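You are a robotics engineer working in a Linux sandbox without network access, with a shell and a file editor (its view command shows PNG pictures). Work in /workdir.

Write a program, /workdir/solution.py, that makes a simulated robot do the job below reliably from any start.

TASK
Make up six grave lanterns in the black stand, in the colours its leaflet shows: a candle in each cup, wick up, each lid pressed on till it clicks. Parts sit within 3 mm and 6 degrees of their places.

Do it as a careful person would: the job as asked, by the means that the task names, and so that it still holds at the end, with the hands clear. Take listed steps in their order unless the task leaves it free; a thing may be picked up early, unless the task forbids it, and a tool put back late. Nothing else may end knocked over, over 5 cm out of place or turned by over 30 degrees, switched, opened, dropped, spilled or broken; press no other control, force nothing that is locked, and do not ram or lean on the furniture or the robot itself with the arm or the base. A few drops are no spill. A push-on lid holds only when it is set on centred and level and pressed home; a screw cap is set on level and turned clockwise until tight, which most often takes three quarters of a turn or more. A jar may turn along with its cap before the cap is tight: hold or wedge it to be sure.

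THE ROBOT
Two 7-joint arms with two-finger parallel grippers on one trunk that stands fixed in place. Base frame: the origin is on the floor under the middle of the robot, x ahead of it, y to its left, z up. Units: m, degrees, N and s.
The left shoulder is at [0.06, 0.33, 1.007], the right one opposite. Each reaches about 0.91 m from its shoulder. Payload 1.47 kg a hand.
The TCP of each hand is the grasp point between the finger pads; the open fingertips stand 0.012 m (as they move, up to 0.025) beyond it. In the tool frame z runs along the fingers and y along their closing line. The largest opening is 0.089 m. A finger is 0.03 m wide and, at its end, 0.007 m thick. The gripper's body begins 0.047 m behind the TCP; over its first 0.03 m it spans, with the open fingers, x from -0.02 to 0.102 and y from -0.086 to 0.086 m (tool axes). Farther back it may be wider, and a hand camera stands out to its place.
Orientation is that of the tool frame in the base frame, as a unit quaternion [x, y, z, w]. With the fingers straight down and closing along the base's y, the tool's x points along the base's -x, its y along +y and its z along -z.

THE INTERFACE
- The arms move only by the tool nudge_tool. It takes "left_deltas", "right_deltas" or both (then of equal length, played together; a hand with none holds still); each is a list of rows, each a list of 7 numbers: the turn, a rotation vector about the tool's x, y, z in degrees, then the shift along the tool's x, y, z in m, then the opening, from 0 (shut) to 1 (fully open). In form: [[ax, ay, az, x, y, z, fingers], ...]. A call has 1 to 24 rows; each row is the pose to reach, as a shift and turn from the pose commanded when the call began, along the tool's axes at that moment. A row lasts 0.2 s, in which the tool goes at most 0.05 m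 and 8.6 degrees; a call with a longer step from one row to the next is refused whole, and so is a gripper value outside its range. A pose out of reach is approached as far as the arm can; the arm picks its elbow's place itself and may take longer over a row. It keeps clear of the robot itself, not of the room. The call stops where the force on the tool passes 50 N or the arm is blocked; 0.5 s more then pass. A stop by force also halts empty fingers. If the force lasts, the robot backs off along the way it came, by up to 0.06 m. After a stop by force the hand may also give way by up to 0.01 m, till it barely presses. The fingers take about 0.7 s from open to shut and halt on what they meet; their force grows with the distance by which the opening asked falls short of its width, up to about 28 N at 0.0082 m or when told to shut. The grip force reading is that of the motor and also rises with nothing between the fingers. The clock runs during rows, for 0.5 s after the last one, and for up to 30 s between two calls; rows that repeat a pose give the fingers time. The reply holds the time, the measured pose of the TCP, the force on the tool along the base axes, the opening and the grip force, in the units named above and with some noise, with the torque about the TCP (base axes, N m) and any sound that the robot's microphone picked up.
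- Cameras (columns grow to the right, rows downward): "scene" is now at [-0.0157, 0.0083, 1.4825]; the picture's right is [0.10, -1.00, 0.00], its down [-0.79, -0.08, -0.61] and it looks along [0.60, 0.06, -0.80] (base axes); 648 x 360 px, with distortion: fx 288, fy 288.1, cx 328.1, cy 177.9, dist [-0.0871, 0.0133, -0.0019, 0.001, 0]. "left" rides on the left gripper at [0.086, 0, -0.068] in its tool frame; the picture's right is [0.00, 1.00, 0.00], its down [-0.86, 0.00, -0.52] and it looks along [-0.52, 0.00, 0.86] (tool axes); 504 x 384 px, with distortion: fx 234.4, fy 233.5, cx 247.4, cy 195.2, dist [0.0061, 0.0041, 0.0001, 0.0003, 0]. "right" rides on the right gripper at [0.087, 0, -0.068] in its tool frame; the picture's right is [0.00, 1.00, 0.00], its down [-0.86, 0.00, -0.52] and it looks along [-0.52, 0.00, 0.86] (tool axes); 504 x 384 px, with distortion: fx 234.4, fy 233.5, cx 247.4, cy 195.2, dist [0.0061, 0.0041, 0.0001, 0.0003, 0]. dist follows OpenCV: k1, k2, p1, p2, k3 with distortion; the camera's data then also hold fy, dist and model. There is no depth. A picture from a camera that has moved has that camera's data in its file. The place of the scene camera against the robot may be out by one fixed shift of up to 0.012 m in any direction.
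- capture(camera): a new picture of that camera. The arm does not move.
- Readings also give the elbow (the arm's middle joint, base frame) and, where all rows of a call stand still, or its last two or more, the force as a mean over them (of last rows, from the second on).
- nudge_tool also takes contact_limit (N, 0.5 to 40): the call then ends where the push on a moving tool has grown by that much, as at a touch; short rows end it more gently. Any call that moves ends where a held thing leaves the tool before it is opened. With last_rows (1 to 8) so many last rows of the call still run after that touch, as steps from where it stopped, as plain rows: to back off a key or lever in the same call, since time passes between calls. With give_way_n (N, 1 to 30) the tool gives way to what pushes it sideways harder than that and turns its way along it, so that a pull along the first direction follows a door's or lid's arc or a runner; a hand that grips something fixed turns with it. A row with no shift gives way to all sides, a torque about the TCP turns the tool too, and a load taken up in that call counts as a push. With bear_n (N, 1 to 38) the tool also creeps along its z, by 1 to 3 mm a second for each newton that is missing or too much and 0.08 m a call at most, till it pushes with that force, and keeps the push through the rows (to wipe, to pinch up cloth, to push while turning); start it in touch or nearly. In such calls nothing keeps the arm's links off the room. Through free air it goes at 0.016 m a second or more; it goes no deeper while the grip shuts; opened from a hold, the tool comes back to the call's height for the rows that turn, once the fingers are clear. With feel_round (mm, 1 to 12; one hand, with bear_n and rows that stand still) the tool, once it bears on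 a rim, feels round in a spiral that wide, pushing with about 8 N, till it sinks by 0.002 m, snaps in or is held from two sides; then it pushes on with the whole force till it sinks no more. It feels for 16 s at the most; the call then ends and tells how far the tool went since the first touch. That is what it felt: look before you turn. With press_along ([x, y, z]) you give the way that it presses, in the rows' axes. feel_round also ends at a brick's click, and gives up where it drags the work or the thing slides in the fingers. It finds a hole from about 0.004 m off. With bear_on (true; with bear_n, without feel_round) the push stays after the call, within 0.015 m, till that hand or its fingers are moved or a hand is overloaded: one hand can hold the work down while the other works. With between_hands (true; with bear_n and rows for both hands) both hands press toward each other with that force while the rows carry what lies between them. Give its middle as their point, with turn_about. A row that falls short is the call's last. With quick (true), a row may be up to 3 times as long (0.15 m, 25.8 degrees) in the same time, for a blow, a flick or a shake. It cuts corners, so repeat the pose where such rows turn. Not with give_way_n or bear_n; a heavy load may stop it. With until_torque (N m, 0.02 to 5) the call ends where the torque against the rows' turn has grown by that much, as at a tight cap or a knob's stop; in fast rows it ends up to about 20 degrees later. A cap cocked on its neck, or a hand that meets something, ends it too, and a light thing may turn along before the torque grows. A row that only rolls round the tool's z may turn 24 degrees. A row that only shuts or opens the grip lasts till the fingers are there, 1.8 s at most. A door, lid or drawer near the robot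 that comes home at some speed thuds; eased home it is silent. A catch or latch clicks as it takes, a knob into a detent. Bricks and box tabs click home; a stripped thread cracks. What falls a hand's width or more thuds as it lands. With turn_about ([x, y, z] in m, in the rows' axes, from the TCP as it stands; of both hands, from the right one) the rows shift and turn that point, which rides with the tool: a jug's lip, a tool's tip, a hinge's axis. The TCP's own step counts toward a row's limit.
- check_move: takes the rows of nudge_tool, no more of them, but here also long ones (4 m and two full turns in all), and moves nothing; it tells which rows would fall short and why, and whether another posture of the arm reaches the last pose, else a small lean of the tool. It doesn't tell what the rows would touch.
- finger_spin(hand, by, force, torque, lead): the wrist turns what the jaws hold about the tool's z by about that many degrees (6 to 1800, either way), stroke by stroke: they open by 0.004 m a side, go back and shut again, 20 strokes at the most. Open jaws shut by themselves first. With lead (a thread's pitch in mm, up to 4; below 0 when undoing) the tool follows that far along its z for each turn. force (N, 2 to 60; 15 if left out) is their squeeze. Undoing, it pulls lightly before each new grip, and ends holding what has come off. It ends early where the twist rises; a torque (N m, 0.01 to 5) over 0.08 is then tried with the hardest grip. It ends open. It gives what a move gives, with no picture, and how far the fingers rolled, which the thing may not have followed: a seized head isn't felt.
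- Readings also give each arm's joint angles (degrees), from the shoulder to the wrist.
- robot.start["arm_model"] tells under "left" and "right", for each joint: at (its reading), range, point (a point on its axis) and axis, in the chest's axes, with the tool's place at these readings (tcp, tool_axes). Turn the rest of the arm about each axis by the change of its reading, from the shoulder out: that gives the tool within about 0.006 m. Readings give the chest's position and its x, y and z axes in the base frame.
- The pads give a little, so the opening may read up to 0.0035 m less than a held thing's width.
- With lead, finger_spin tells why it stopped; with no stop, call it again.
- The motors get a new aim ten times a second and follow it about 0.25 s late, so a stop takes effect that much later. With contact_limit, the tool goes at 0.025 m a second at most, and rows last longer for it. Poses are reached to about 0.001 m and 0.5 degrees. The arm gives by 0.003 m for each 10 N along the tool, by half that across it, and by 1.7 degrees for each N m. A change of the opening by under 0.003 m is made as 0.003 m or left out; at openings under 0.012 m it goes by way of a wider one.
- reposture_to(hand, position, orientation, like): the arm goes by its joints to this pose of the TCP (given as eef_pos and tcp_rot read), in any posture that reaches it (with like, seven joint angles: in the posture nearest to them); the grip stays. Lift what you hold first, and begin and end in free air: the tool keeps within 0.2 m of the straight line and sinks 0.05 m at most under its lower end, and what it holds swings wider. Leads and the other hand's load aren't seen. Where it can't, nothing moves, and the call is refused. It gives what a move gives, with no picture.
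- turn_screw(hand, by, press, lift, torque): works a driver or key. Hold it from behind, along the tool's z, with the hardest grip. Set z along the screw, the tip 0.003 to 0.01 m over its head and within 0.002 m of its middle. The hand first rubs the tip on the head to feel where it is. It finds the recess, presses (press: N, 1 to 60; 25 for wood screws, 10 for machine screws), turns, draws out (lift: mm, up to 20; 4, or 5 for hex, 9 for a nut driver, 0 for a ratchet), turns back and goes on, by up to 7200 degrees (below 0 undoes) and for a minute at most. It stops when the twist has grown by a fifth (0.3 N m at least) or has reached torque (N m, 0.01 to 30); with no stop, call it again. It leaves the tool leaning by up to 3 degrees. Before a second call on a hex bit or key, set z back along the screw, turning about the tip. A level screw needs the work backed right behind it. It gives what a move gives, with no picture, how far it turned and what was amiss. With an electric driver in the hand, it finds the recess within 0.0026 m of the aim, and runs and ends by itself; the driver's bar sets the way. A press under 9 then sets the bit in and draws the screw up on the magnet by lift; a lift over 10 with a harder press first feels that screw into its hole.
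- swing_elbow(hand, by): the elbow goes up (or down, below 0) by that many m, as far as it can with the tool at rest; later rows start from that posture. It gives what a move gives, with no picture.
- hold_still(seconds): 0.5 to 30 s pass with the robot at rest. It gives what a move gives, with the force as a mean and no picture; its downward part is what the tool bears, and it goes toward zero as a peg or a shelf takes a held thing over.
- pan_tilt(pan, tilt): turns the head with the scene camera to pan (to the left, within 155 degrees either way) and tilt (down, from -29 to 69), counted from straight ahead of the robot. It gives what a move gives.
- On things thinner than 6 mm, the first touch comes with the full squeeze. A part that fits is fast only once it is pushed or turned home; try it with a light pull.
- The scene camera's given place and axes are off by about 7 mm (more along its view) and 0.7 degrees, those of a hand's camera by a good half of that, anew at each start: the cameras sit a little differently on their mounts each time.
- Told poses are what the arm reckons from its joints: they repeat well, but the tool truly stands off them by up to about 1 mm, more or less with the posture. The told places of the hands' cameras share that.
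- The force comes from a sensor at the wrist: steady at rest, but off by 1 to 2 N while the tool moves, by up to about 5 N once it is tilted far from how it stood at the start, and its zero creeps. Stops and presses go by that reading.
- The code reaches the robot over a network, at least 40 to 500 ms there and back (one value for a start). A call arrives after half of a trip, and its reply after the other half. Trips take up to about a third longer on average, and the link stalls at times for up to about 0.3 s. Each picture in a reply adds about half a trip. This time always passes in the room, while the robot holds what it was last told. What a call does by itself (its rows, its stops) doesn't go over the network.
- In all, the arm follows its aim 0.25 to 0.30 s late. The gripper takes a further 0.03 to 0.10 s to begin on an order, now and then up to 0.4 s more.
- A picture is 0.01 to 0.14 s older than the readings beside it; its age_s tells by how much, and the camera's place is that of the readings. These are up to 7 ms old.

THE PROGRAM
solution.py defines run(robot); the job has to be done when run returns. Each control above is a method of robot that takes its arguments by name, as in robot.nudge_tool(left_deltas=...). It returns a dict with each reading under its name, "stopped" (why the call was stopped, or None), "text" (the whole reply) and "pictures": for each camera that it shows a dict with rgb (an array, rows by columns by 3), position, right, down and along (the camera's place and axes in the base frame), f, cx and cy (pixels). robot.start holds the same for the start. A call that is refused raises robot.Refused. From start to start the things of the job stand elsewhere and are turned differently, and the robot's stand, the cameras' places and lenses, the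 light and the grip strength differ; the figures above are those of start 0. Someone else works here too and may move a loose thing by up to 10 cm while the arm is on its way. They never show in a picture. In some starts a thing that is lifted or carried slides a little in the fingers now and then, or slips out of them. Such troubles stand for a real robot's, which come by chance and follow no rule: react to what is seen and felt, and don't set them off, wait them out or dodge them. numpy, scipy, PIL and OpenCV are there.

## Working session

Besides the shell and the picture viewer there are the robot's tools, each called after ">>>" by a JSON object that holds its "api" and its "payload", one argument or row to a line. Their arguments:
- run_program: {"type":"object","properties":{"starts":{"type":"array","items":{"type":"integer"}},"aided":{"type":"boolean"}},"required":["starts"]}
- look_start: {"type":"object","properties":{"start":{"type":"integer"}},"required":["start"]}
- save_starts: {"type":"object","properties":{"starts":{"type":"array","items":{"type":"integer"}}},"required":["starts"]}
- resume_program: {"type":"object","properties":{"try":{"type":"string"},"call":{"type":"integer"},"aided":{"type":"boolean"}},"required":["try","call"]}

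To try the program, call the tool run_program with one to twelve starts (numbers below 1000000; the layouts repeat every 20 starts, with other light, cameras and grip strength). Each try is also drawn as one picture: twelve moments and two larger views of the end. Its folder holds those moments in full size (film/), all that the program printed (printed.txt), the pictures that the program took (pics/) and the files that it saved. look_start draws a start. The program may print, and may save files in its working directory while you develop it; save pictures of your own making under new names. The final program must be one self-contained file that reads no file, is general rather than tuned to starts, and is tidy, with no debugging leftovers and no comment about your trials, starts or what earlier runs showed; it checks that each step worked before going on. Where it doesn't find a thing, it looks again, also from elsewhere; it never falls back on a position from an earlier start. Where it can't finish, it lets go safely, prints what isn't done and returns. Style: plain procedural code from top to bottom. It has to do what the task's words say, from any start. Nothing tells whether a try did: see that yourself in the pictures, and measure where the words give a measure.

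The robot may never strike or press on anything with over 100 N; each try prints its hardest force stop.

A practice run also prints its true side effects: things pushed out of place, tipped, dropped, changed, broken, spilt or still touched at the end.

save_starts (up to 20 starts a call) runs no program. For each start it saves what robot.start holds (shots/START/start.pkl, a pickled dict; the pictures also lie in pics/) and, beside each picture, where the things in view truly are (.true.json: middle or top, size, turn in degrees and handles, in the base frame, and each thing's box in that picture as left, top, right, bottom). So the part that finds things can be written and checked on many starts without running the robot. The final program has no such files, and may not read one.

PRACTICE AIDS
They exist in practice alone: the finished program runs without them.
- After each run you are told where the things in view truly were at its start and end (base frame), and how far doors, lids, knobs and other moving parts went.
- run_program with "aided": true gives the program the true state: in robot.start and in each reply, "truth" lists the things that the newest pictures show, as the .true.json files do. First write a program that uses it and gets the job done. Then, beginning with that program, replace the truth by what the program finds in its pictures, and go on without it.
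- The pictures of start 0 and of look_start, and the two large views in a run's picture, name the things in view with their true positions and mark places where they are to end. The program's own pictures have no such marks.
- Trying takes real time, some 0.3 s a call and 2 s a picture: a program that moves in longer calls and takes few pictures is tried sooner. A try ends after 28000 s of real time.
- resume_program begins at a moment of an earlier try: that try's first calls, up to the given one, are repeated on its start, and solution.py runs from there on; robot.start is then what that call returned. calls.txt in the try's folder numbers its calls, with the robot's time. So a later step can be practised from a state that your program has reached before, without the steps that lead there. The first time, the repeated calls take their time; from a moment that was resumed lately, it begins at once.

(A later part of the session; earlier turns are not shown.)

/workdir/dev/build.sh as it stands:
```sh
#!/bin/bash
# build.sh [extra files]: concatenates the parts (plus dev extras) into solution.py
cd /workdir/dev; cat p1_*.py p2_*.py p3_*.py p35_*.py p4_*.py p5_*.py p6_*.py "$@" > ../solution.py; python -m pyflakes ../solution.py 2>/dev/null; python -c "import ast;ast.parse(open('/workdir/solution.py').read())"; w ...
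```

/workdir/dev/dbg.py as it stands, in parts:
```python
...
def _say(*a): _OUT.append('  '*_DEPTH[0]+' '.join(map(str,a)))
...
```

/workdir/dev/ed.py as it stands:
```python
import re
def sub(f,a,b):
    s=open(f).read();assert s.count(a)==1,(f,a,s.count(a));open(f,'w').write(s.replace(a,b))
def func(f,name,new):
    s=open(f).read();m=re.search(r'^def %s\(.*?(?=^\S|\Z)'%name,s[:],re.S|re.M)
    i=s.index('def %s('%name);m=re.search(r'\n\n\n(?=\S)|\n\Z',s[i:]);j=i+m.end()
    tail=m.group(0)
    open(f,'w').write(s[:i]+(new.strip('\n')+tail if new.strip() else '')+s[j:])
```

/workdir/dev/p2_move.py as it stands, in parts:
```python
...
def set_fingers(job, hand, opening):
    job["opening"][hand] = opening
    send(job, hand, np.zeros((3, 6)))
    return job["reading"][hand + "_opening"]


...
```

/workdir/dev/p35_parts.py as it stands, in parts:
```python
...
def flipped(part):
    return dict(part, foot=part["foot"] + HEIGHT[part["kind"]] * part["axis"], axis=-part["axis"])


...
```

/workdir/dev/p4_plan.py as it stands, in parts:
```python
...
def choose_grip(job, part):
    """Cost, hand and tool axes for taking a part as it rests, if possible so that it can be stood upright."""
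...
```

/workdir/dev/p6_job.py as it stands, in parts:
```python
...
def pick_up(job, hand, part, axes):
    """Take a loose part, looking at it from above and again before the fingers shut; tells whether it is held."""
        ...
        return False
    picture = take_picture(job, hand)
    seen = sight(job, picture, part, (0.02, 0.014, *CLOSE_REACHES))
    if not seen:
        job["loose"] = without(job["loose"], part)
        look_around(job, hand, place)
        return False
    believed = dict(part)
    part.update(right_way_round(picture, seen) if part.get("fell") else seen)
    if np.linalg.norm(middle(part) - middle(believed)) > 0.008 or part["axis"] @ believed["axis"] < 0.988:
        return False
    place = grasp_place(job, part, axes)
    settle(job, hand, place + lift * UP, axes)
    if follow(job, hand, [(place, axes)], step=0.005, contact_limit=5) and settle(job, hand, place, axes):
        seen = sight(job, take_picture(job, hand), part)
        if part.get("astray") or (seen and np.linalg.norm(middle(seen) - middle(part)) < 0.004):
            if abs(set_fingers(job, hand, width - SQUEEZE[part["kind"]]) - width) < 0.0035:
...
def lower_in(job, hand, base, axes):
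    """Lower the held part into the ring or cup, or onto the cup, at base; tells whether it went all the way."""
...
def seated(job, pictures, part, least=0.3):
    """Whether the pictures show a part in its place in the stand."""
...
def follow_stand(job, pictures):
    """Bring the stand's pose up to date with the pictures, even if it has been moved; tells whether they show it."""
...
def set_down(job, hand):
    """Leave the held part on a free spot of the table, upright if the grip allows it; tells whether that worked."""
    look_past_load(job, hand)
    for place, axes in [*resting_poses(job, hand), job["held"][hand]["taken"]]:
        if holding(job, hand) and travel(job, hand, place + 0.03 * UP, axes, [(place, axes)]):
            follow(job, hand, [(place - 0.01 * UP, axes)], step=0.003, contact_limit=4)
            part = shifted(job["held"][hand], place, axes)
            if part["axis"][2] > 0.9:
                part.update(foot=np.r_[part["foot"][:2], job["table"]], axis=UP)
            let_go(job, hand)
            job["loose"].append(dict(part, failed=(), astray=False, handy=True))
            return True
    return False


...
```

```bash
cd /workdir; grep -h find_stray runs/01[5-8]*/trace.txt | grep -oE "(gold|red|yellow|white|blue)@.*" | sed -E 's/\^\[[^]]*\]//' | sort -k2 -r | head -12 | tr '\n' ' '; cd dev; python - <<'E'
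from ed import *
sub('p6_job.py','''part.update(right_way_round(picture, seen) if part.get("fell") else seen)''','''part.update(right_way_round(picture, seen) if part.get("unsure") else seen, unsure=False)''')
for f in('p5_round.py','p6_job.py'):
    s=open(f).read().replace('fell=','unsure=');open(f,'w').write(s)
sub('p6_job.py','astray=False, handy=True','astray=False, handy=True, unsure=True')
E
cat > x4.py <<'E'
# turns a candle and a cup over by a false verdict; first lid is pressed too lightly twice; three drops over the stand
_rw=right_way_round;_todo=['candle','cup'];_sv=survey;_soft=[6]
def survey(job):
    r=_sv(job)
    for p in job['loose']: p['unsure']=True
    return r
def right_way_round(pic,part):
    r=_rw(pic,part)
    if part['kind'] in _todo: _todo.remove(part['kind']);_say('!! FAKEFLIP');return flipped(r)
    if r['axis']@part['axis']<0: _say('!! flipped')
    return r
_s2=send
def send(job,hand,steps,**o):
    if 'bear_n' in o and _soft[0]>0: _soft[0]-=1;o['bear_n']=3
    return _s2(job,hand,steps,**o)
_drops={'cup':[4],'candle':[3],'lid':[4]};_count={}
_lp2=look_past_load
def look_past_load(job,hand):
    p=_lp2(job,hand)
    if _tb.extract_stack()[-2].name=='put_in':
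        k=job['held'][hand]['kind'];_count[k]=_count.get(k,0)+1
        if _count[k] in _drops[k]:
            _say('!! TESTDROP',k);o=job['opening'][hand];set_fingers(job,hand,o+.02);set_fingers(job,hand,o)
    return p
E
cat > brief.sh <<'E'
#!/bin/bash
for d in "$@"; do echo == $d; grep -E "TESTDROP|FAKEFLIP|flipped|^make_handy|choose_grip|hand_over|STOP|set_down|sight -> None|^review|find_stray|travel failed|seated.*!!|follow_stand.*!!|lower_in.*!!|  pick_up.*!!" /workdir/runs/$d/trace.txt | sed -E 's/pick_up.*/PUfail/; s/ -> None$//; s/pics\[[^]]*\]//; s/choose_grip.*->/g/; s/^ +//; s/make_handy  /MH /; s/set_down  (left|right) -> True \| /SD/; s/min [01].*//; s/; the commanded.*//; s/([0-9]{2,3})\.[0-9]([,)])/\1\2/g' | uniq | tr '\n' ';' | sed -E 's/!! (TESTDROP|FAKE)/\n&/g' | cut -c1-${W:-700}; echo; done
E
chmod +x brief.sh; ./build.sh dbg.py x4.py
```

```text
gold@(655.4,11.0,847.2) s1.00 red@(616.7,59.5,793.8) s0.95 gold@(644.6,-75.0,772.9) s0.75 gold@(645.7,-53.9,760.9) s0.74 white@(786.1,84.5,787.8) s0.48 yellow@(615.9,100.6,758.5) s0.43 gold@(773.1,-85.3,685.0) s0.43 yellow@(606.7,77.4,760.7) s0.42 gold@(804.1,131.3,827.3) s0.38 gold@(802.7,130.3,832.4) s0.37 gold@(802.1,129.7,834.1) s0.35 gold@(765.8,55.3,812.5) s0.31 1621 ../solution.py
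```

>>> {"api": "run_program", "payload": {
  "starts": [32,34,36,39],
  "aided": true
}}

```text
start 32: the program ran to its end; ended at 2299 s after 1299 calls; force stops 0; side effects: none; picture: runs/019_start32/film.png
truly, at the start (base frame, m): lantern stand middle [0.642, 0.093, 0.767], turned -87.0 degrees; red lantern cup middle [0.819, 0.452, 0.773], turned -174.0 degrees; wax candle middle [0.742, 0.362, 0.774], turned 152.0 degrees; blue lantern cup middle [0.438, 0.425, 0.773], turned 131.0 degrees; wax candle middle [0.596, 0.37, 0.774], turned 175.0 degrees; red lantern cup middle [0.439, 0.23, 0.773], turned -75.0 degrees; wax candle middle [0.861, -0.16, 0.774], turned 162.0 degrees; yellow lantern cup middle [0.528, 0.405, 0.773], turned 105.0 degrees; wax candle middle [0.763, -0.161, 0.774], turned -50.0 degrees; red lantern cup middle [0.61, 0.295, 0.773], turned -76.0 degrees; wax candle middle [0.523, 0.274, 0.774], turned 100.0 degrees; yellow lantern cup middle [0.61, 0.475, 0.773], turned 166.0 degrees; wax candle middle [0.431, 0.051, 0.774], turned -22.0 degrees; lantern lid middle [0.465, -0.056, 0.752], turned -128.0 degrees; lantern lid middle [0.435, -0.185, 0.752], turned -156.0 degrees; lantern lid middle [0.559, -0.103, 0.752], turned -85.0 degrees
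truly, at the end (base frame, m): lantern stand middle [0.643, 0.093, 0.767], turned -87.0 degrees; red lantern cup middle [0.688, 0.015, 0.819], turned 116.0 degrees; blue lantern cup middle [0.683, 0.096, 0.819], turned 127.0 degrees; red lantern cup middle [0.678, 0.175, 0.819], turned -132.0 degrees; yellow lantern cup middle [0.607, 0.011, 0.795], turned -158.0 degrees; red lantern cup middle [0.603, 0.091, 0.795], turned -106.0 degrees; yellow lantern cup middle [0.598, 0.17, 0.795], turned 140.0 degrees; lantern lid middle [0.598, 0.17, 0.836], turned -76.0 degrees; lantern lid middle [0.603, 0.091, 0.836], turned -136.0 degrees; lantern lid middle [0.688, 0.015, 0.86], turned -7.0 degrees; lantern lid middle [0.683, 0.096, 0.86], turned -123.0 degrees; lantern lid middle [0.678, 0.175, 0.86], turned -117.0 degrees; lantern lid middle [0.607, 0.011, 0.837], turned 44.0 degrees; press spindle middle [0.55, 0.542, 0.787], turned -90.0 degrees; pressing block middle [0.46, 0.582, 0.769], turned -90.0 degrees; pressing plate middle [0.472, 0.687, 0.76], turned -90.0 degrees
Not done: lantern 3 of the lower tier lacks its candle, lid.
 held thing left the tool; the commanded pose is now the mea
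pick_up  left white@(403.4,202.2,756.9)^[ 0.85  0.53 -0.01] s0.99 h32/l-25 -> False | !!
!! flipped
pick_up  right white@(528.0,-49.4,755.3)^[-0.9   0.44  0.04] s0.93 h64/l0 -> False | !!
!! slid pic 99 (-1.3,0.3,1.7) 0.3 deg
pick_up  left white@(528.1,-49.8,755.1)^[-0.9   0.44  0.04] s0.93 h-116/l0 -> False | !!
pick_up  left gold@(607.3,11.7,823.2) h-30/l10 -> False | !!
!! flipped
pick_up  left gold@(614.4,7.5,851.2)^[ 0.  0. -1.] h-30/l-5 -> False | !!
pick_up  right gold@(620.1,4.6,851.3)^[ 0.  0. -1.] h-30/l-5 -> False | !!
sight -> None | (0.0,0.0,0.0) m0.44/1.00 pic134 !!
put_in  right 5 h42/l0 -> False | !!
!! TESTDROP lid
seated  pics[188, 189, 190] white@(607.9,11.6,764.2) -> False | [0.01, 0.04, 0.0] !!
!! slid pic 197 (-1.5,-0.3,-3.6) 0.7 deg
!! unreachable left [(688.9,6.8,901.5) h-87/l10] [-12.  56.  63.  70. -46.  66. -11.]
!! unreachable left [(596.8,112.6,990.1) h-22/l25] [ -0.  66.  67.  48. -50.  84. -44.]
cpu 79 pics 206

start 34: the program ran to its end; ended at 1900 s after 1232 calls; force stops 0; side effects: lantern lid0 on the floor; picture: runs/019_start34/film.png
truly, at the start (base frame, m): lantern stand middle [0.634, -0.072, 0.765], turned -89.0 degrees; red lantern cup middle [0.466, 0.297, 0.771], turned 173.0 degrees; wax candle middle [0.815, 0.215, 0.772], turned 93.0 degrees; blue lantern cup middle [0.492, -0.05, 0.771], turned 32.0 degrees; wax candle middle [0.733, 0.232, 0.772], turned -95.0 degrees; red lantern cup middle [0.6, 0.109, 0.771], turned 150.0 degrees; wax candle middle [0.719, -0.394, 0.772], turned 85.0 degrees; yellow lantern cup middle [0.51, 0.184, 0.771], turned -100.0 degrees; wax candle middle [0.616, -0.264, 0.772], turned -87.0 degrees; red lantern cup middle [0.686, 0.142, 0.771], turned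 -10.0 degrees; wax candle middle [0.48, 0.042, 0.772], turned -102.0 degrees; yellow lantern cup middle [0.623, 0.225, 0.771], turned -108.0 degrees; wax candle middle [0.449, -0.13, 0.772], turned 20.0 degrees; lantern lid middle [0.429, -0.213, 0.75], turned -75.0 degrees; lantern lid middle [0.425, -0.383, 0.75], turned -3.0 degrees; lantern lid middle [0.537, -0.298, 0.75], turned 83.0 degrees
truly, at the end (base frame, m): 
Not done: lantern 2 of the upper tier lacks its lid.
nreachable left [(482.5,-58.4,774.1) h-157/l-15] [-118.   42.  111.  104.  -47.   80.   32.]
!! unreachable left [(482.5,-58.4,774.1) h-157/l-15] [-119.   41.  110.  105.  -46.   79.   32.]
!! travel failed  left (482.5,-58.4,851.6) h-157/l-15
pick_up  right yellow@(520.1,-42.1,763.1)^[-0.92 -0.4  -0.  ] s0.92 h23/l-5 -> False | !!
pick_up  right red@(632.0,-344.0,736.6) s0.98 h9/l5 -> False | !!
!! flipped
pick_up  right white@(615.3,-264.4,735.5) s0.97 h7/l5 -> False | !!
!! FAKEFLIP
!! slid pic 71 (-7.3,-0.0,12.4) 0.8 deg
!! slid pic 72 (-9.3,1.8,2.6) 5.8 deg
pick_up  left white@(488.0,-56.0,800.6)^[-0.  0. -1.] s0.97 h-67/l10 -> False | !!
!! flipped
put_in  right 5 h28/l0 -> False | !!
!! TESTDROP candle
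pick_up  left white@(459.5,-240.0,755.3)^[ 0.88  0.48 -0.03] s0.96 h29/l20 -> False | !!
!! flipped
!! slid pic 156 (-2.2,0.1,-0.0) 1.0 deg
put_in  right 3 h42/l0 -> False | !!
!! TESTDROP lid
!! unreachable right [(825.9,-352.1,765.0) h38/l25] [-22.  57.  70.  70. -52.  86. -56.]
cpu 71 pics 193

start 36: the program ran to its end; ended at 1576 s after 936 calls; force stops 3, the hardest at 72 N; side effects: lantern lid0 is still touched; lantern cup5 is still touched; picture: runs/019_start36/film.png
truly, at the start (base frame, m): lantern stand middle [0.564, 0.009, 0.776], turned -84.0 degrees; red lantern cup middle [0.421, 0.348, 0.782], turned 13.0 degrees; wax candle middle [0.76, 0.37, 0.783], turned 61.0 degrees; blue lantern cup middle [0.523, 0.193, 0.782], turned 95.0 degrees; wax candle middle [0.669, 0.254, 0.783], turned -59.0 degrees; red lantern cup middle [0.416, 0.206, 0.782], turned 110.0 degrees; wax candle middle [0.699, -0.274, 0.783], turned 180.0 degrees; yellow lantern cup middle [0.576, 0.416, 0.782], turned -98.0 degrees; wax candle middle [0.514, -0.286, 0.783], turned 77.0 degrees; red lantern cup middle [0.594, 0.202, 0.782], turned -86.0 degrees; wax candle middle [0.51, 0.288, 0.783], turned 103.0 degrees; yellow lantern cup middle [0.668, 0.34, 0.782], turned -107.0 degrees; wax candle middle [0.414, -0.03, 0.783], turned 100.0 degrees; lantern lid middle [0.534, -0.197, 0.761], turned -39.0 degrees; lantern lid middle [0.409, -0.159, 0.761], turned 45.0 degrees; lantern lid middle [0.389, 0.056, 0.761], turned -133.0 degrees
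truly, at the end (base frame, m): lantern stand middle [0.564, 0.009, 0.776], turned -84.0 degrees; red lantern cup middle [0.611, -0.067, 0.828], turned -25.0 degrees; wax candle middle [0.61, -0.066, 0.833], turned 20.0 degrees; blue lantern cup middle [0.605, 0.012, 0.828], turned 42.0 degrees; wax candle middle [0.596, 0.093, 0.833], turned -113.0 degrees; red lantern cup middle [0.596, 0.093, 0.828], turned -88.0 degrees; wax candle middle [0.524, 0.003, 0.809], turned -151.0 degrees; yellow lantern cup middle [0.516, 0.085, 0.804], turned -107.0 degrees; wax candle middle [0.516, 0.085, 0.809], turned -82.0 degrees; red lantern cup middle [0.524, 0.004, 0.804], turned -66.0 degrees; yellow lantern cup middle [0.487, -0.625, 1.068], turned 131.0 degrees; wax candle middle [0.534, 0.047, 0.82], turned 108.0 degrees; lantern lid middle [0.475, -0.617, 1.123], turned -99.0 degrees; lantern lid middle [0.479, -0.619, 1.108], turned -30.0 degrees; lantern lid middle [0.372, 0.035, 0.761], turned -115.0 degrees; lantern lid middle [0.81, -0.242, 0.761], turned 128.0 degrees
Not done: lantern 1 of the upper tier lacks its lid; lantern 2 of the upper tier lacks its candle, lid; lantern 3 of the upper tier lacks its lid; lantern 1 of the lower tier lacks its lid; lantern 2 of the lower tier lacks its lid; lantern 3 of the lower tier lacks its lid.
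ht 0 h38/l5 -> False | !!
!! TESTDROP candle
!! slid pic 101 (-1.5,-0.0,2.3) 0.8 deg
!! slid pic 105 (-0.8,-0.3,1.8) 1.0 deg
pick_up  left gold@(531.6,-75.2,833.2) h-40/l-10 -> False | !!
sight -> None | (0.0,0.0,0.0) m0.46/1.00 pic114 !!
put_in  right 5 h48/l0 -> False | !!
lower_in  right (532.9,-74.4,770.2) h48/l-0 -> False | !!
locate_seat  pics[157] 5 -> None | !!
set_down  right -> False | !!
!! STOP t 1535.5 stopped in row 10 (right hand): the force on the tool passed its limit at 72 N (the readings 
!! travel failed  right (511.8,-199.9,802.8) h16/l-0
!! STOP t 1540.2 stopped in row 3 (right hand): the force on the tool passed its limit at 68 N (the readings a
!! travel failed  right (464.0,-247.8,802.8) h-29/l-0
!! travel failed  right (439.8,-152.1,802.8) h85/l-0
!! STOP t 1560.7 stopped in row 2 (right hand): the force on the tool passed its limit at 54 N (the readings a
!! travel failed  right (512.1,-199.8,802.8) h-64/l-0
!! travel failed  right (534.3,-196.7,801.7) h16/l0
cpu 54 pics 159

start 39: the program ran to its end; ended at 2604 s after 1647 calls; force stops 0; side effects: none; picture: runs/019_start39/film.png
truly, at the start (base frame, m): lantern stand middle [0.586, 0.048, 0.765], turned 89.0 degrees; red lantern cup middle [0.779, 0.403, 0.771], turned -95.0 degrees; wax candle middle [0.619, 0.433, 0.772], turned -4.0 degrees; blue lantern cup middle [0.571, 0.286, 0.771], turned -85.0 degrees; wax candle middle [0.642, 0.334, 0.772], turned -44.0 degrees; red lantern cup middle [0.451, 0.003, 0.771], turned 17.0 degrees; wax candle middle [0.722, 0.048, 0.772], turned 88.0 degrees; yellow lantern cup middle [0.521, 0.395, 0.771], turned -98.0 degrees; wax candle middle [0.89, -0.247, 0.772], turned 54.0 degrees; red lantern cup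 middle [0.715, 0.171, 0.771], turned -78.0 degrees; wax candle middle [0.492, 0.243, 0.772], turned 170.0 degrees; yellow lantern cup middle [0.435, 0.374, 0.771], turned 2.0 degrees; wax candle middle [0.463, 0.161, 0.772], turned -172.0 degrees; lantern lid middle [0.426, -0.123, 0.75], turned 5.0 degrees; lantern lid middle [0.449, -0.257, 0.75], turned 12.0 degrees; lantern lid middle [0.552, -0.153, 0.75], turned -43.0 degrees
truly, at the end (base frame, m): lantern stand middle [0.586, 0.048, 0.765], turned 89.0 degrees; red lantern cup middle [0.545, -0.031, 0.817], turned 174.0 degrees; wax candle middle [0.64, 0.285, 0.772], turned 73.0 degrees; blue lantern cup middle [0.546, 0.049, 0.817], turned 43.0 degrees; red lantern cup middle [0.547, 0.129, 0.817], turned 13.0 degrees; yellow lantern cup middle [0.625, -0.032, 0.793], turned 116.0 degrees; red lantern cup middle [0.626, 0.048, 0.793], turned -67.0 degrees; yellow lantern cup middle [0.695, -0.146, 0.771], turned 129.0 degrees; lantern lid middle [0.625, -0.032, 0.834], turned 26.0 degrees; lantern lid middle [0.545, -0.031, 0.858], turned -33.0 degrees; lantern lid middle [0.626, 0.048, 0.834], turned -25.0 degrees; lantern lid middle [0.546, 0.049, 0.858], turned 139.0 degrees; lantern lid middle [0.635, -0.166, 0.75], turned -81.0 degrees; lantern lid middle [0.547, 0.129, 0.858], turned -83.0 degrees; press spindle middle [0.567, 0.498, 0.784], turned -91.0 degrees; pressing block middle [0.477, 0.539, 0.767], turned -91.0 degrees
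Not done: lantern 3 of the lower tier lacks its yellow cup, candle, lid.
 h9/l35 -> False | !!
lower_in  right (623.0,130.7,757.9) h9/l35 -> False | !!
lower_in  right (627.2,129.2,757.9) h9/l35 -> False | !!
lower_in  right (619.9,127.9,757.9) h9/l35 -> False | !!
!! slid pic 138 (-4.3,-0.0,-1.4) 3.8 deg
seated  pics[147, 148, 149] red@(546.5,129.1,781.9) -> False | a0.80 d8.3 !!
put_in  left 5 h-40/l0 -> False | !!
!! slid pic 198 (0.6,-0.1,-1.9) 0.2 deg
seated  pics[200, 201, 202] yellow@(626.2,128.3,757.9) -> False | a0.72 d9.3 !!
put_in  left 0 h-37/l5 -> False | !!
!! TESTDROP lid
!! slid pic 229 (-3.3,-0.6,-7.4) 9.6 deg
!! slid pic 232 (-0.6,-0.5,2.3) 0.7 deg
pick_up  right gold@(528.1,-232.4,735.3) s0.98 h12/l0 -> False | !!
sight -> None | (0.0,0.0,0.0) m0.00/1.00 pic238 !!
pick_up  right gold@(634.1,-166.5,734.7) s0.95 h16/l5 -> False | !!
sight -> None | (0.0,0.0,0.0) m0.77/0.16 pic244 !!
pick_up  left gold@(528.4,-231.1,735.3) s0.98 h-50/l10 -> False | !!
sight -> None | (0.0,0.0,0.0) m0.00/1.00 pic245 !!
!! slid pic 251 (-0.5,-0.0,-4.2) 0.1 deg
cpu 175 pics 260
```

```bash
cd /workdir/dev; ls; wc -l p*.py; cat build.sh; cat p1_head.py p2_move.py
```

```text
brief.sh
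build.sh
data.py
dbg.py
e1.py
e2.py
e3.py
e4.py
e5.py
ed.py
lib0.py
p1_head.py
p2_move.py
p35_parts.py
p3_see.py
p4_plan.py
p5_round.py
p6_job.py
sw.py
t1.py
t10.py
t11.py
t2.py
t3.py
t4.py
t5.py
t6.py
t7.py
t8.py
t9.py
vis0.py
x1.py
x2.py
x3.py
x4.py
   47 p1_head.py
  191 p2_move.py
  288 p35_parts.py
  254 p3_see.py
  201 p4_plan.py
  138 p5_round.py
  380 p6_job.py
 1499 total
#!/bin/bash
# build.sh [extra files]: concatenates the parts (plus dev extras) into solution.py
cd /workdir/dev; cat p1_*.py p2_*.py p3_*.py p35_*.py p4_*.py p5_*.py p6_*.py "$@" > ../solution.py; python -m pyflakes ../solution.py 2>/dev/null; python -c "import ast;ast.parse(open('/workdir/solution.py').read())"; wc -l ../solution.py
"""Make up six grave lanterns in the two-tier stand: cups, then candles, then lids pressed home."""
import cv2
import numpy as np
from scipy import ndimage
from scipy.optimize import least_squares, linear_sum_assignment
from scipy.spatial.transform import Rotation

UP = np.array([0.0, 0.0, 1.0])
HANDS = ("left", "right")
SIDE = {"left": 1, "right": -1}
OTHER = {"left": "right", "right": "left"}
FULL_OPENING = 0.0888
CAMERA_MOUNT = np.array([0.086, 0.0, -0.068])
CAMERA_AIM = np.array([-0.42, 0.0, 0.907])

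# The stand, in its own axes: x along the rows, y toward the upper tier, z up from the table.
STAND_HALF = np.array([0.122, 0.080])
SEATS = np.array([[i * 0.080, y, z] for y, z in ((0.04, 0.046), (-0.04, 0.022)) for i in (-1, 0, 1)])
RING_HEIGHT, RING_RADIUS = 0.012, 0.0257

# The parts: outline as (radius, height) pairs, width between the pads, how far the jaws are told to go
# under that width, height of the fingertips over the part's foot, and height of that foot over the seat.
PROFILE = {
    "cup": [(0.0207, 0.0), (0.0255, 0.029), (0.0265, 0.038), (0.026, 0.047), (0.0222, 0.070)],
    "candle": [(0.0165, 0.0), (0.018, 0.002), (0.018, 0.063), (0.0175, 0.064)],
    "lid": [(0.0246, 0.0), (0.0258, 0.009), (0.0244, 0.014), (0.0207, 0.019), (0.016, 0.0235), (0.009, 0.027),
            (0.003, 0.028)],
}
HEIGHT = {kind: outline[-1][1] for kind, outline in PROFILE.items()}
RADIUS = {kind: max(r for r, _ in outline) for kind, outline in PROFILE.items()}
BRIM = {"cup": 0.0195, "candle": 0.0178}
WIDTH = {"cup": 0.052, "candle": 0.036, "lid": 0.0505}
SQUEEZE = {"cup": 0.006, "candle": 0.009, "lid": 0.009}
TIP_HEIGHT = {"cup": 0.024, "candle": 0.047, "lid": 0.0015}
WAIST = {"cup": 0.038, "candle": 0.046, "lid": 0.008}
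SEAT_HEIGHT = {"cup": 0.0, "candle": 0.004, "lid": 0.063}
MOUTH_HEIGHT = {"cup": RING_HEIGHT, "candle": 0.070, "lid": 0.070}
KIND = {"red": "cup", "blue": "cup", "yellow": "cup", "white": "candle", "gold": "lid"}

# The leaflet: the colour of the cup in each seat, and its steps as (layer, seats).
PATTERN = ("red", "blue", "red", "yellow", "red", "yellow")
LAYERS = [(colour, "white", "gold") for colour in PATTERN]
STEPS = ((0, range(3)), (0, range(3, 6)), (1, range(6)), (2, range(6)))

# The grid over the table on which other things are mapped, and how many cells high these are taken to be.
MAP_CORNER, MAP_CELL, MAP_SHAPE = (0.20, -0.80), 0.008, (118, 200, 46)
LEAST_LEVELS, MOST_LEVELS = 12, 41


# ---------------------------------------------------------------- moving

def unit(v):
    return v / np.linalg.norm(v, axis=-1, keepdims=True)


def turn(axis, degrees):
    return Rotation.from_euler(axis, degrees, degrees=True).as_matrix()


def attitude(heading, lean):
    """Tool axes with the camera's side toward heading and the fingers leaning that way from straight down."""
    h, a = np.broadcast_arrays(np.radians(heading), np.radians(lean))
    x = np.stack([np.cos(h) * np.cos(a), np.sin(h) * np.cos(a), np.sin(a)], -1)
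    y = np.stack([np.sin(h), -np.cos(h), 0 * h], -1)
    return np.stack([x, y, np.cross(x, y)], -1)


def heading_lean(axes):
    return np.degrees([np.arctan2(axes[0, 1], -axes[1, 1]), np.arctan2(axes[2, 0], -axes[2, 2])])


def shoulder(hand):
    return np.array([0.06, 0.33 * SIDE[hand], 1.007])


def bearing(hand, point):
    way = point - shoulder(hand)
    return np.degrees(np.arctan2(way[..., 1], way[..., 0]))


def tool_pose(job, hand):
    reading = job["reading"]
    return np.array(reading[hand + "_eef_pos"]), Rotation.from_quat(reading[hand + "_tcp_rot"]).as_matrix()


def fingertip(opening):
    """How far the fingertips stand beyond the TCP."""
    return np.sqrt(0.055 ** 2 - (opening / 2 - 0.0092) ** 2) - 0.030


def note(job, reply):
    job["reading"] = reply
    job["heard"] += str(reply.get("heard", ""))
    return not reply["stopped"]


def send(job, hand, steps, **options):
    """Play rows of turn and shift with the present grip; tells whether they ran to their end."""
    grip = float(np.clip(job["opening"][hand] / FULL_OPENING, 0, 1))
    rows = [[*map(float, step), grip] for step in steps]
    return note(job, job["robot"].nudge_tool(**{hand + "_deltas": rows}, **options))


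def set_fingers(job, hand, opening):
    job["opening"][hand] = opening
    send(job, hand, np.zeros((3, 6)))
    return job["reading"][hand + "_opening"]


def steps_to(poses, place, axes):
    return [[*Rotation.from_matrix(axes.T @ a).as_rotvec(degrees=True), *(axes.T @ (p - place))] for p, a in poses]


def follow(job, hand, poses, step=0.035, **options):
    """Go through poses in straight lines, easing in and out of each; tells whether nothing stopped the hand."""
    place, axes = tool_pose(job, hand)
    track = [(place, axes)]
    for goal, goal_axes in poses:
        swing = Rotation.from_matrix(axes.T @ goal_axes).as_rotvec()
        count = int(np.ceil(max(np.linalg.norm(goal - place) / step, np.degrees(np.linalg.norm(swing)) / 6, 1)))
        for share in np.arange(1, count + 1) / count:
            share -= 0.3 * np.sin(2 * np.pi * share) / (2 * np.pi)
            track.append((place + share * (goal - place), axes @ Rotation.from_rotvec(share * swing).as_matrix()))
        place, axes = goal, goal_axes
    track.append(track[-1])
    for first in range(1, len(track), 24):
        if not send(job, hand, steps_to(track[first:first + 24], *track[first - 1]), **options):
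            return False
    return True


def settle(job, hand, place, axes):
    """Bring the tool exactly to a pose close by; tells whether it got there."""
    for _ in range(4):
        now, now_axes = tool_pose(job, hand)
        miss = (now - place) * [1, 1, 0.4]
        if np.linalg.norm(miss) < 0.0004 and np.abs(now_axes - axes).max() < 0.007:
            return True
        if not follow(job, hand, [(place, axes)], step=0.015):
            return False
    return np.linalg.norm(tool_pose(job, hand)[0] - place) < 0.002


# ---------------------------------------------------------------- room for the hand and reach of the arm

def block(xs, ys, zs):
    return np.stack(np.meshgrid(xs, ys, zs), -1).reshape(-1, 3)


def finger_blocks(opening):
    """Points on the tip, the pad and the link of each finger, in tool axes."""
    y, z = opening / 2, fingertip(opening)
    across = np.linspace(-0.015, 0.015, 5)
    knuckle, joint = np.array([0, y + 0.015, z - 0.040]), np.array([0, 0.057 + 0.66 * y, -0.030 - 0.8 * y])
    link = np.linspace(knuckle, joint, 5)
    one = [block(across, [y, y + 0.007], [z]), block(across, [y, y + 0.013], z - np.linspace(0.010, 0.040, 4)),
           np.vstack([link + [x, 0, 0] for x in (-0.012, 0.012)])]
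    return [[piece * [1, side, 1] for piece in one] for side in (1, -1)]


def hand_points(opening):
    """Points on the outside of the hand in tool axes, and the room that each should have."""
    fingers = np.vstack([piece for finger in finger_blocks(opening) for piece in finger])
    body = np.vstack([
        block(np.linspace(-0.025, 0.025, 3), np.linspace(-0.052, 0.052, 5), [-0.047]),
        block([-0.036, 0.036], np.linspace(-0.052, 0.052, 4), [-0.09, -0.13, -0.17, -0.21, -0.25]),
        block([-0.058], [-0.016, 0.016], [-0.082, -0.118]),
        np.array([[x, y, z] for y in (-0.014, 0.014)
                  for x, z in ((0.06, -0.10), (0.08, -0.075), (0.10, -0.062), (0.115, -0.083))])])
    return np.vstack([fingers, body]), np.r_[np.full(len(fingers), 0.007), np.full(len(body), 0.018)]


def middle(part):
    return part["foot"] + part["axis"] * HEIGHT[part["kind"]] / 2


def upright(part):
    return part["axis"][2] > 0.99


def resting_parts(job):
    return job["loose"] + [part for stack in job["stacks"] for part in stack]


def shifted(part, place, axes):
    """A part given in a frame that stands at place with these axes."""
    return dict(part, foot=place + axes @ part["foot"], axis=axes @ part["axis"])


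def column_gap(beside, above):
    return np.hypot(np.maximum(beside, 0), np.maximum(above, 0)) + np.minimum(np.maximum(beside, above), 0)


def room_at(job, points, skip=()):
    """Distance from points to the stand, the parts but those in skip, and whatever else is on the table."""
    cells = (points - [*MAP_CORNER, job["table"]]) / MAP_CELL
    room = ndimage.map_coordinates(job["clutter"], np.moveaxis(cells, -1, 0), order=1, mode="nearest")
    x, y, z = np.moveaxis((points - job["stand"][:3]) @ turn("z", job["stand"][3]), -1, 0)
    for pitch, row, deck in SEATS[[2, 5]]:
        tier = column_gap(np.abs(x) - STAND_HALF[0], np.abs(y - row) - STAND_HALF[1] / 2)
        ring = np.hypot(np.minimum(np.abs(x), np.abs(np.abs(x) - pitch)), y - row) - RING_RADIUS - 0.002
        room = np.minimum(room, np.minimum(column_gap(tier, z - deck), column_gap(ring, z - deck - RING_HEIGHT)))
    for part in resting_parts(job):
        if not any(part is other for other in skip):
            offsets = points - middle(part)
            along = offsets @ part["axis"]
            beside = np.sqrt(np.maximum((offsets ** 2).sum(-1) - along ** 2, 0))
            room = np.minimum(room, column_gap(beside - RADIUS[part["kind"]], np.abs(along) - HEIGHT[part["kind"]] / 2))
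    return room


def crowding(job, places, axes, opening, skip=()):
    """Cost of tool poses for coming near things: 0 with room to spare, 10 where the hand would touch."""
    points, wanted = hand_points(opening)
    points = places[..., None, :] + points @ np.swapaxes(axes, -1, -2)
    room = room_at(job, points, skip)
    room = np.where(wanted > 0.01, np.minimum(room, points[..., 2] - job["table"]), room)
    share = (room / wanted).min(-1)
    return 10 * np.maximum(1 - share, 0) ** 2 + 0.3 * np.clip(2 - share, 0, 1)


def strain(hand, places, axes):
    """Cost of tool poses for the arm: high when it is stretched or folded, or its wrist straight or wound up."""
    along = axes[..., 2]
    flange = places - 0.247 * along - shoulder(hand)
    forearm = unit(flange)
    for _ in range(3):
        wrist = flange - 0.076 * unit(forearm - along * (forearm * along).sum(-1, keepdims=True) + 1e-9)
        span = np.linalg.norm(wrist, axis=-1, keepdims=True)
        out = wrist / span
        dip = np.arccos(np.clip((span ** 2 + 0.351 ** 2 - 0.298 ** 2) / (2 * span * 0.351), -1, 1)) + 0.222
        forearm = out * np.cos(dip) - unit(UP - out * out[..., 2:]) * np.sin(dip)
    bend = np.degrees(np.arccos(np.clip((forearm * along).sum(-1), -1, 1)))
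    beyond = (np.cross(forearm, along) * unit(np.cross(out, UP))).sum(-1)
    span = span[..., 0]
    return ((np.maximum(span - 0.620, 0) / 0.012) ** 2 + 1000 * np.maximum(span - 0.642, 0)
            + (np.maximum(0.21 - span, 0) / 0.02) ** 2 + (np.maximum(28 - bend, 0) / 8) ** 2
            + (np.maximum(beyond, 0) / 0.15) ** 2)
```

```bash
cd /workdir/dev; cat p3_see.py
```

```text
# ---------------------------------------------------------------- pictures

def circle(count):
    angles = np.arange(count) * 2 * np.pi / count
    return np.stack([np.cos(angles), np.sin(angles), 0 * angles], -1)


def remount(picture, error):
    """Correct a picture's camera by a shift and a turn in the camera's own axes."""
    told = np.array([picture["right"], picture["down"], picture["along"]], float)
    picture["eye"] = np.array(picture["position"], float) + error[:3] @ told
    picture["axes"] = Rotation.from_rotvec(error[3:]).as_matrix() @ told


def project(picture, points):
    local = (points - picture["eye"]) @ picture["axes"].T
    depth = np.maximum(local[..., 2], 0.01)
    x, y = np.clip(local[..., 0] / depth, -3, 3), np.clip(local[..., 1] / depth, -3, 3)
    k1, k2, p1, p2, k3 = picture["dist"]
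    r = np.minimum(x * x + y * y, 2.6)
    gain = 1 + r * (k1 + r * (k2 + r * k3))
    u = x * gain + 2 * p1 * x * y + p2 * (r + 2 * x * x)
    v = y * gain + 2 * p2 * x * y + p1 * (r + 2 * y * y)
    return np.stack([picture["f"] * u + picture["cx"], picture["fy"] * v + picture["cy"]], -1)


def sight_lines(picture, pixels):
    lens = np.array([[picture["f"], 0, picture["cx"]], [0, picture["fy"], picture["cy"]], [0, 0, 1]])
    flat = cv2.undistortPoints(np.array(pixels, float).reshape(-1, 1, 2), lens, np.array(picture["dist"], float))[:, 0]
    return np.c_[flat, np.ones(len(flat))] @ picture["axes"]


def at_height(picture, pixels, height):
    lines = sight_lines(picture, pixels)
    return picture["eye"] + lines * (height - picture["eye"][2]) / np.minimum(lines[:, 2:], -0.01)


def sample(image, pixels):
    """The image's values at pixels, zero outside it."""
    flat = pixels.reshape(-1, 2).astype(np.float32)
    padded = np.resize(flat, (-(-len(flat) // 512), 512, 2))
    values = cv2.remap(image, padded, None, cv2.INTER_LINEAR)
    return values.reshape(-1, *image.shape[2:])[:len(flat)].reshape(*pixels.shape[:-1], *image.shape[2:])


def shadow(picture, clouds, grow=0):
    """The mask of the pixels that convex clouds of points cover."""
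    mask = np.zeros(picture["image"].shape[:2], np.uint8)
    for points in clouds:
        cv2.fillConvexPoly(mask, cv2.convexHull(project(picture, points).round().astype(np.int32)), 1)
    return cv2.dilate(mask, np.ones((2 * grow + 1,) * 2, np.uint8)).astype(np.float32)


def ramp(value, none, full):
    return np.clip((value - none) / (full - none), 0, 1).astype(np.float32)


def tints(image):
    logs = np.log(image + 6)
    return logs[..., 0] - logs[..., 1], logs[..., 2] - logs[..., 1], logs.max(-1)


def table_tint(image):
    """Redness, blueness and brightness of the green table top, against which the other colours are judged."""
    red, blue, light = tints(cv2.GaussianBlur(image, (0, 0), 2))
    green = (red < -0.04) & (red > -0.35) & (blue < 0.02) & (blue > -0.3) & (red + blue < -0.14) & (light > 4.3)
    return [np.median(tint[green] if green.any() else tint) for tint in (red, blue, light)]


def colour_maps(image, reference):
    """How much each pixel looks like each kind of thing, from 0 to 1."""
    red, blue, light = (tint - base for tint, base in zip(tints(image), reference))
    golden = ramp(-blue - 1.1 * red, -0.05, 0.1)
    return {
        "red": ramp(red, 0.55, 0.9) * ramp(blue + 0.3 * red, -0.2, 0),
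        "blue": ramp(blue, 0.3, 0.55) * ramp(red, 0.2, 0),
        "yellow": ramp(blue, -0.45, -0.9) * golden,
        "gold": ramp(blue, -0.18, -0.42) * golden,
        "white": (ramp(red + 0.4 * blue, 0.05, 0.11) * ramp(red - blue, 0.46, 0.34) * ramp(red, 0.36, 0.28)
                  * ramp(blue, 0.28, 0.2) * ramp(light, -0.9, -0.5)),
        "table": (ramp(np.abs(red + 0.4 * blue), 0.11, 0.05) * ramp(np.abs(blue), 0.2, 0.1)
                  * ramp(light, -0.9, -0.6)),
        "light": light.astype(np.float32),
    }


def finger_shadow(picture):
    place, axes = picture["tool"]
    clouds = []
    for tip, pad, link in finger_blocks(picture["opening"]):
        root = link * [1, 0.25, 1] + [0, 0, -0.025]
        clouds += [place + np.vstack(cloud) @ axes.T for cloud in ([tip, pad], [link, link[[0, 5]] * [1, 0.7, 1], root])]
    return shadow(picture, clouds, 2)


def take_picture(job, hand):
    """A picture from a hand's camera, with its colour maps and the mask of what the fingers leave clear."""
    note(job, job["robot"].hold_still(seconds=0.5))
    picture = dict(job["robot"].capture(camera=hand)["pictures"][hand], camera=hand,
                   tool=tool_pose(job, hand), opening=job["reading"][hand + "_opening"])
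    picture.setdefault("fy", picture["f"])
    picture.setdefault("dist", np.zeros(5))
    image = picture["image"] = cv2.GaussianBlur(np.asarray(picture.pop("rgb"), np.float32), (0, 0), 0.7)
    if hand not in job["tint"]:
        job["tint"][hand] = table_tint(image)
    picture.update(colour_maps(image, job["tint"][hand]))
    remount(picture, job["mount"][hand])
    picture["clear"] = 1 - finger_shadow(picture)
    return picture


def peak(scores, offsets):
    """For each row of scores, the offset of its highest point, between the samples, and its height."""
    rows, best = np.arange(len(scores)), scores[:, 1:-1].argmax(1) + 1
    before, top, after = (scores[rows, best + k] for k in (-1, 0, 1))
    shift = np.clip((after - before) / np.maximum(2 * (2 * top - before - after), 1e-6), -0.5, 0.5)
    return offsets[best] + shift * (offsets[1] - offsets[0]), top


def across_line(picture, points, along, outward):
    """Pixels of points on a line in space, and the picture's direction across that line, toward outward."""
    pixels = project(picture, points)
    normals = unit(project(picture, points + 1e-4 * along) - pixels + 1e-9)[:, ::-1] * [1, -1]
    sign = np.sign(((project(picture, points + 1e-4 * outward) - pixels) * normals).sum(1, keepdims=True))
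    return pixels, normals * sign


# ---------------------------------------------------------------- the stand and the cameras' mounts

RING_RAYS = np.tile(circle(28), (len(SEATS), 1))
RING_POINTS = np.repeat(SEATS, 28, 0) + RING_RADIUS * RING_RAYS + RING_HEIGHT * UP


def ridges(picture):
    """Thin bright colourless lines on a dark ground, as the tops of the rings are."""
    if "ridges" not in picture:
        grey = picture["image"].min(2)
        ground = cv2.GaussianBlur(picture["image"].max(2), (0, 0), 3)
        picture["ridges"] = np.tanh(2 * (grey - cv2.GaussianBlur(grey, (0, 0), 3)) / (ground + 15))
    return picture["ridges"]


def seat_evidence(pictures, grid, cell, colour):
    """For each point of a level grid, how much it looks like a seat: an empty one, or one topped by this colour."""
    if colour:
        top = (SEAT_HEIGHT[KIND[colour]] + 0.9 * HEIGHT[KIND[colour]]) * UP
        flat = np.mean([sample(picture[colour], project(picture, grid + top)) for picture in pictures], 0)
        return np.maximum(cv2.GaussianBlur(flat, (0, 0), 2) - cv2.GaussianBlur(flat, (0, 0), 8), 0)
    flat = np.mean([sample(np.maximum(ridges(picture), 0), project(picture, grid + RING_HEIGHT * UP)) for picture in pictures], 0)
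    kernel = np.exp(-((np.hypot(*np.mgrid[-8:9, -8:9]) * cell - RING_RADIUS) / 0.003) ** 2)
    return np.sqrt(np.maximum(cv2.filter2D(flat, -1, kernel / kernel.sum()) - cv2.GaussianBlur(flat, (0, 0), 2), 0))


def search_stand(job, pictures, heights):
    """The rough pose (x, y, table height, yaw) that matches the six seats best, anywhere on the table."""
    cell = 0.004
    grid = block(np.arange(0.3, 1.0, cell), np.arange(-0.5, 0.5, cell), [0.0]).reshape(250, -1, 3)
    looks = [(seat[2], stack[-1]["colour"] if stack else None) for seat, stack in zip(SEATS, job["stacks"])]
    best = (-np.inf, None)
    for height in heights:
        maps = {look: seat_evidence(pictures, grid + (height + look[0]) * UP, cell, look[1]) for look in set(looks)}
        for yaw in range(-180, 180, 3):
            shifts = (SEATS @ turn("z", yaw).T / cell).round().astype(int)
            score = np.mean([np.roll(maps[look], (-j, -i), (0, 1)) for look, (i, j, _) in zip(looks, shifts)], 0)
            if score.max() > best[0]:
                best = (score.max(), np.array([*grid.reshape(-1, 3)[score.argmax(), :2], height, yaw]))
    return best[1]


def ring_points(stand):
    return stand[:3] + RING_POINTS @ turn("z", stand[3]).T


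def trace_rings(picture, stand, reach):
    """Where the ring tops show near where they are expected: pixels, directions across them, and weights."""
    rays = RING_RAYS @ turn("z", stand[3]).T
    pixels, normals = across_line(picture, ring_points(stand), np.cross(UP, rays), rays)
    offsets = np.arange(-reach, reach + 0.1, 0.5)
    lines = pixels[:, None] + offsets[:, None] * normals[:, None]
    found, strength = peak(sample(ridges(picture), lines), offsets)
    seen = sample(picture["clear"], lines).min(1) > 0.99
    return pixels + found[:, None] * normals, normals, ramp(strength, 0.08, 0.3) * seen


def misfit(picture, points, trace):
    pixels, normals, weights = trace
    return weights * ((project(picture, points) - pixels) * normals).sum(1)


def ring_share(picture, stand, chosen=True):
    """The share of the chosen ring points in sight at which a ring's top does show."""
    points = ring_points(stand)
    pixels, _, weights = trace_rings(picture, stand, 4)
    expected = project(picture, points)
    seen = chosen & (sample(cv2.erode(picture["clear"], np.ones((7, 7))), expected) > 0.99)
    return ((weights > 0.5) & (np.linalg.norm(pixels - expected, axis=1) < 1.3) & seen).sum() / max(seen.sum(), 12)


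def finger_edges(opening):
    """Points on the outline of the open fingers as the hand's camera sees it, with directions along and out."""
    y, z = opening / 2, fingertip(opening) - 0.0026
    edges = ([[(0.015, y + d, z), (0, 1, 0), (1, 0, 1)] for d in (0.0032, 0.004, 0.0048, 0.0056)]
             + [[(x, y, z), (1, 0, 0), (0, -1, 0)] for x in (0.007, 0.002, -0.003, -0.008)]
             + [[(-0.0145, y, z - d), (0, 0, 1), (0, -1, 0)] for d in (0.010, 0.018, 0.026)]
             + [[(0.015, y + 0.0075, z - d), (0, 0, 1), (0, 1, 0)] for d in (0.004, 0.007, 0.010)])
    return np.moveaxis(np.vstack([edges, np.array(edges) * [1, -1, 1]]), 1, 0)


def trace_fingers(pictures, reach):
    """The finger edges in the mean of a hand's pictures, in which all else blurs out."""
    first, (place, axes) = pictures[0], pictures[0]["tool"]
    points, along, outward = finger_edges(first["opening"]) @ axes.T
    pixels, normals = across_line(first, place + points, along, outward)
    mean = np.mean([picture["image"].mean(2) for picture in pictures], 0)
    offsets = np.arange(-reach, reach + 0.1, 0.5)
    profile = sample(mean, pixels[:, None] + offsets[:, None] * normals[:, None])
    found, strength = peak(np.gradient(profile, 0.5, axis=1), offsets)
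    return place + points, (pixels + found[:, None] * normals, normals, ramp(strength, 4, 10))


def calibrate(job, pictures):
    """Fit the stand's pose and the hand cameras' mounts to the rings and the fingers."""
    hands = [hand for hand in HANDS if any(picture["camera"] == hand for picture in pictures)]
    spread = np.array([0.004] * 3 + [0.007] * 3)
    stand_spread, first = np.array([0.03, 0.03, 0.03, 10]), job["stand"].copy()

    def apply(values):
        job["stand"] = first + values[:4] * stand_spread
        for k, hand in enumerate(hands):
            job["mount"][hand] = values[4 + 6 * k:10 + 6 * k] * spread
        for picture in pictures:
            remount(picture, job["mount"][picture["camera"]])

    def residuals(values):
        apply(values)
        rings, sags = ring_points(job["stand"]), 0.0005 * values[4 + 6 * len(hands):].reshape(-1, 3)
        errors = np.concatenate([misfit(*args) for args in zip(pictures, rings + sags[:, None], ring_traces)])
        edges = np.concatenate([misfit(own[0], *trace) for own, trace in zip(by_hand, finger_traces)])
        return np.r_[values, soften(errors, reach / 6), 2.5 * soften(edges, reach / 3)]

    by_hand = [[picture for picture in pictures if picture["camera"] == hand] for hand in hands]
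    values = np.zeros(4 + 6 * len(hands) + 3 * len(pictures))
    for reach in (11, 8, 5, 2.5, 2.5):
        ring_traces = [trace_rings(picture, job["stand"], reach) for picture in pictures]
        finger_traces = [trace_fingers(own, 1.8 * reach) for own in by_hand]
        values = least_squares(residuals, values, max_nfev=8).x
        apply(values)


def soften(errors, scale):
    """Residuals whose squares grow ever more slowly beyond scale, so that stray ones count little."""
    return np.sign(errors) * scale * np.sqrt(np.log1p((errors / scale) ** 2))
```

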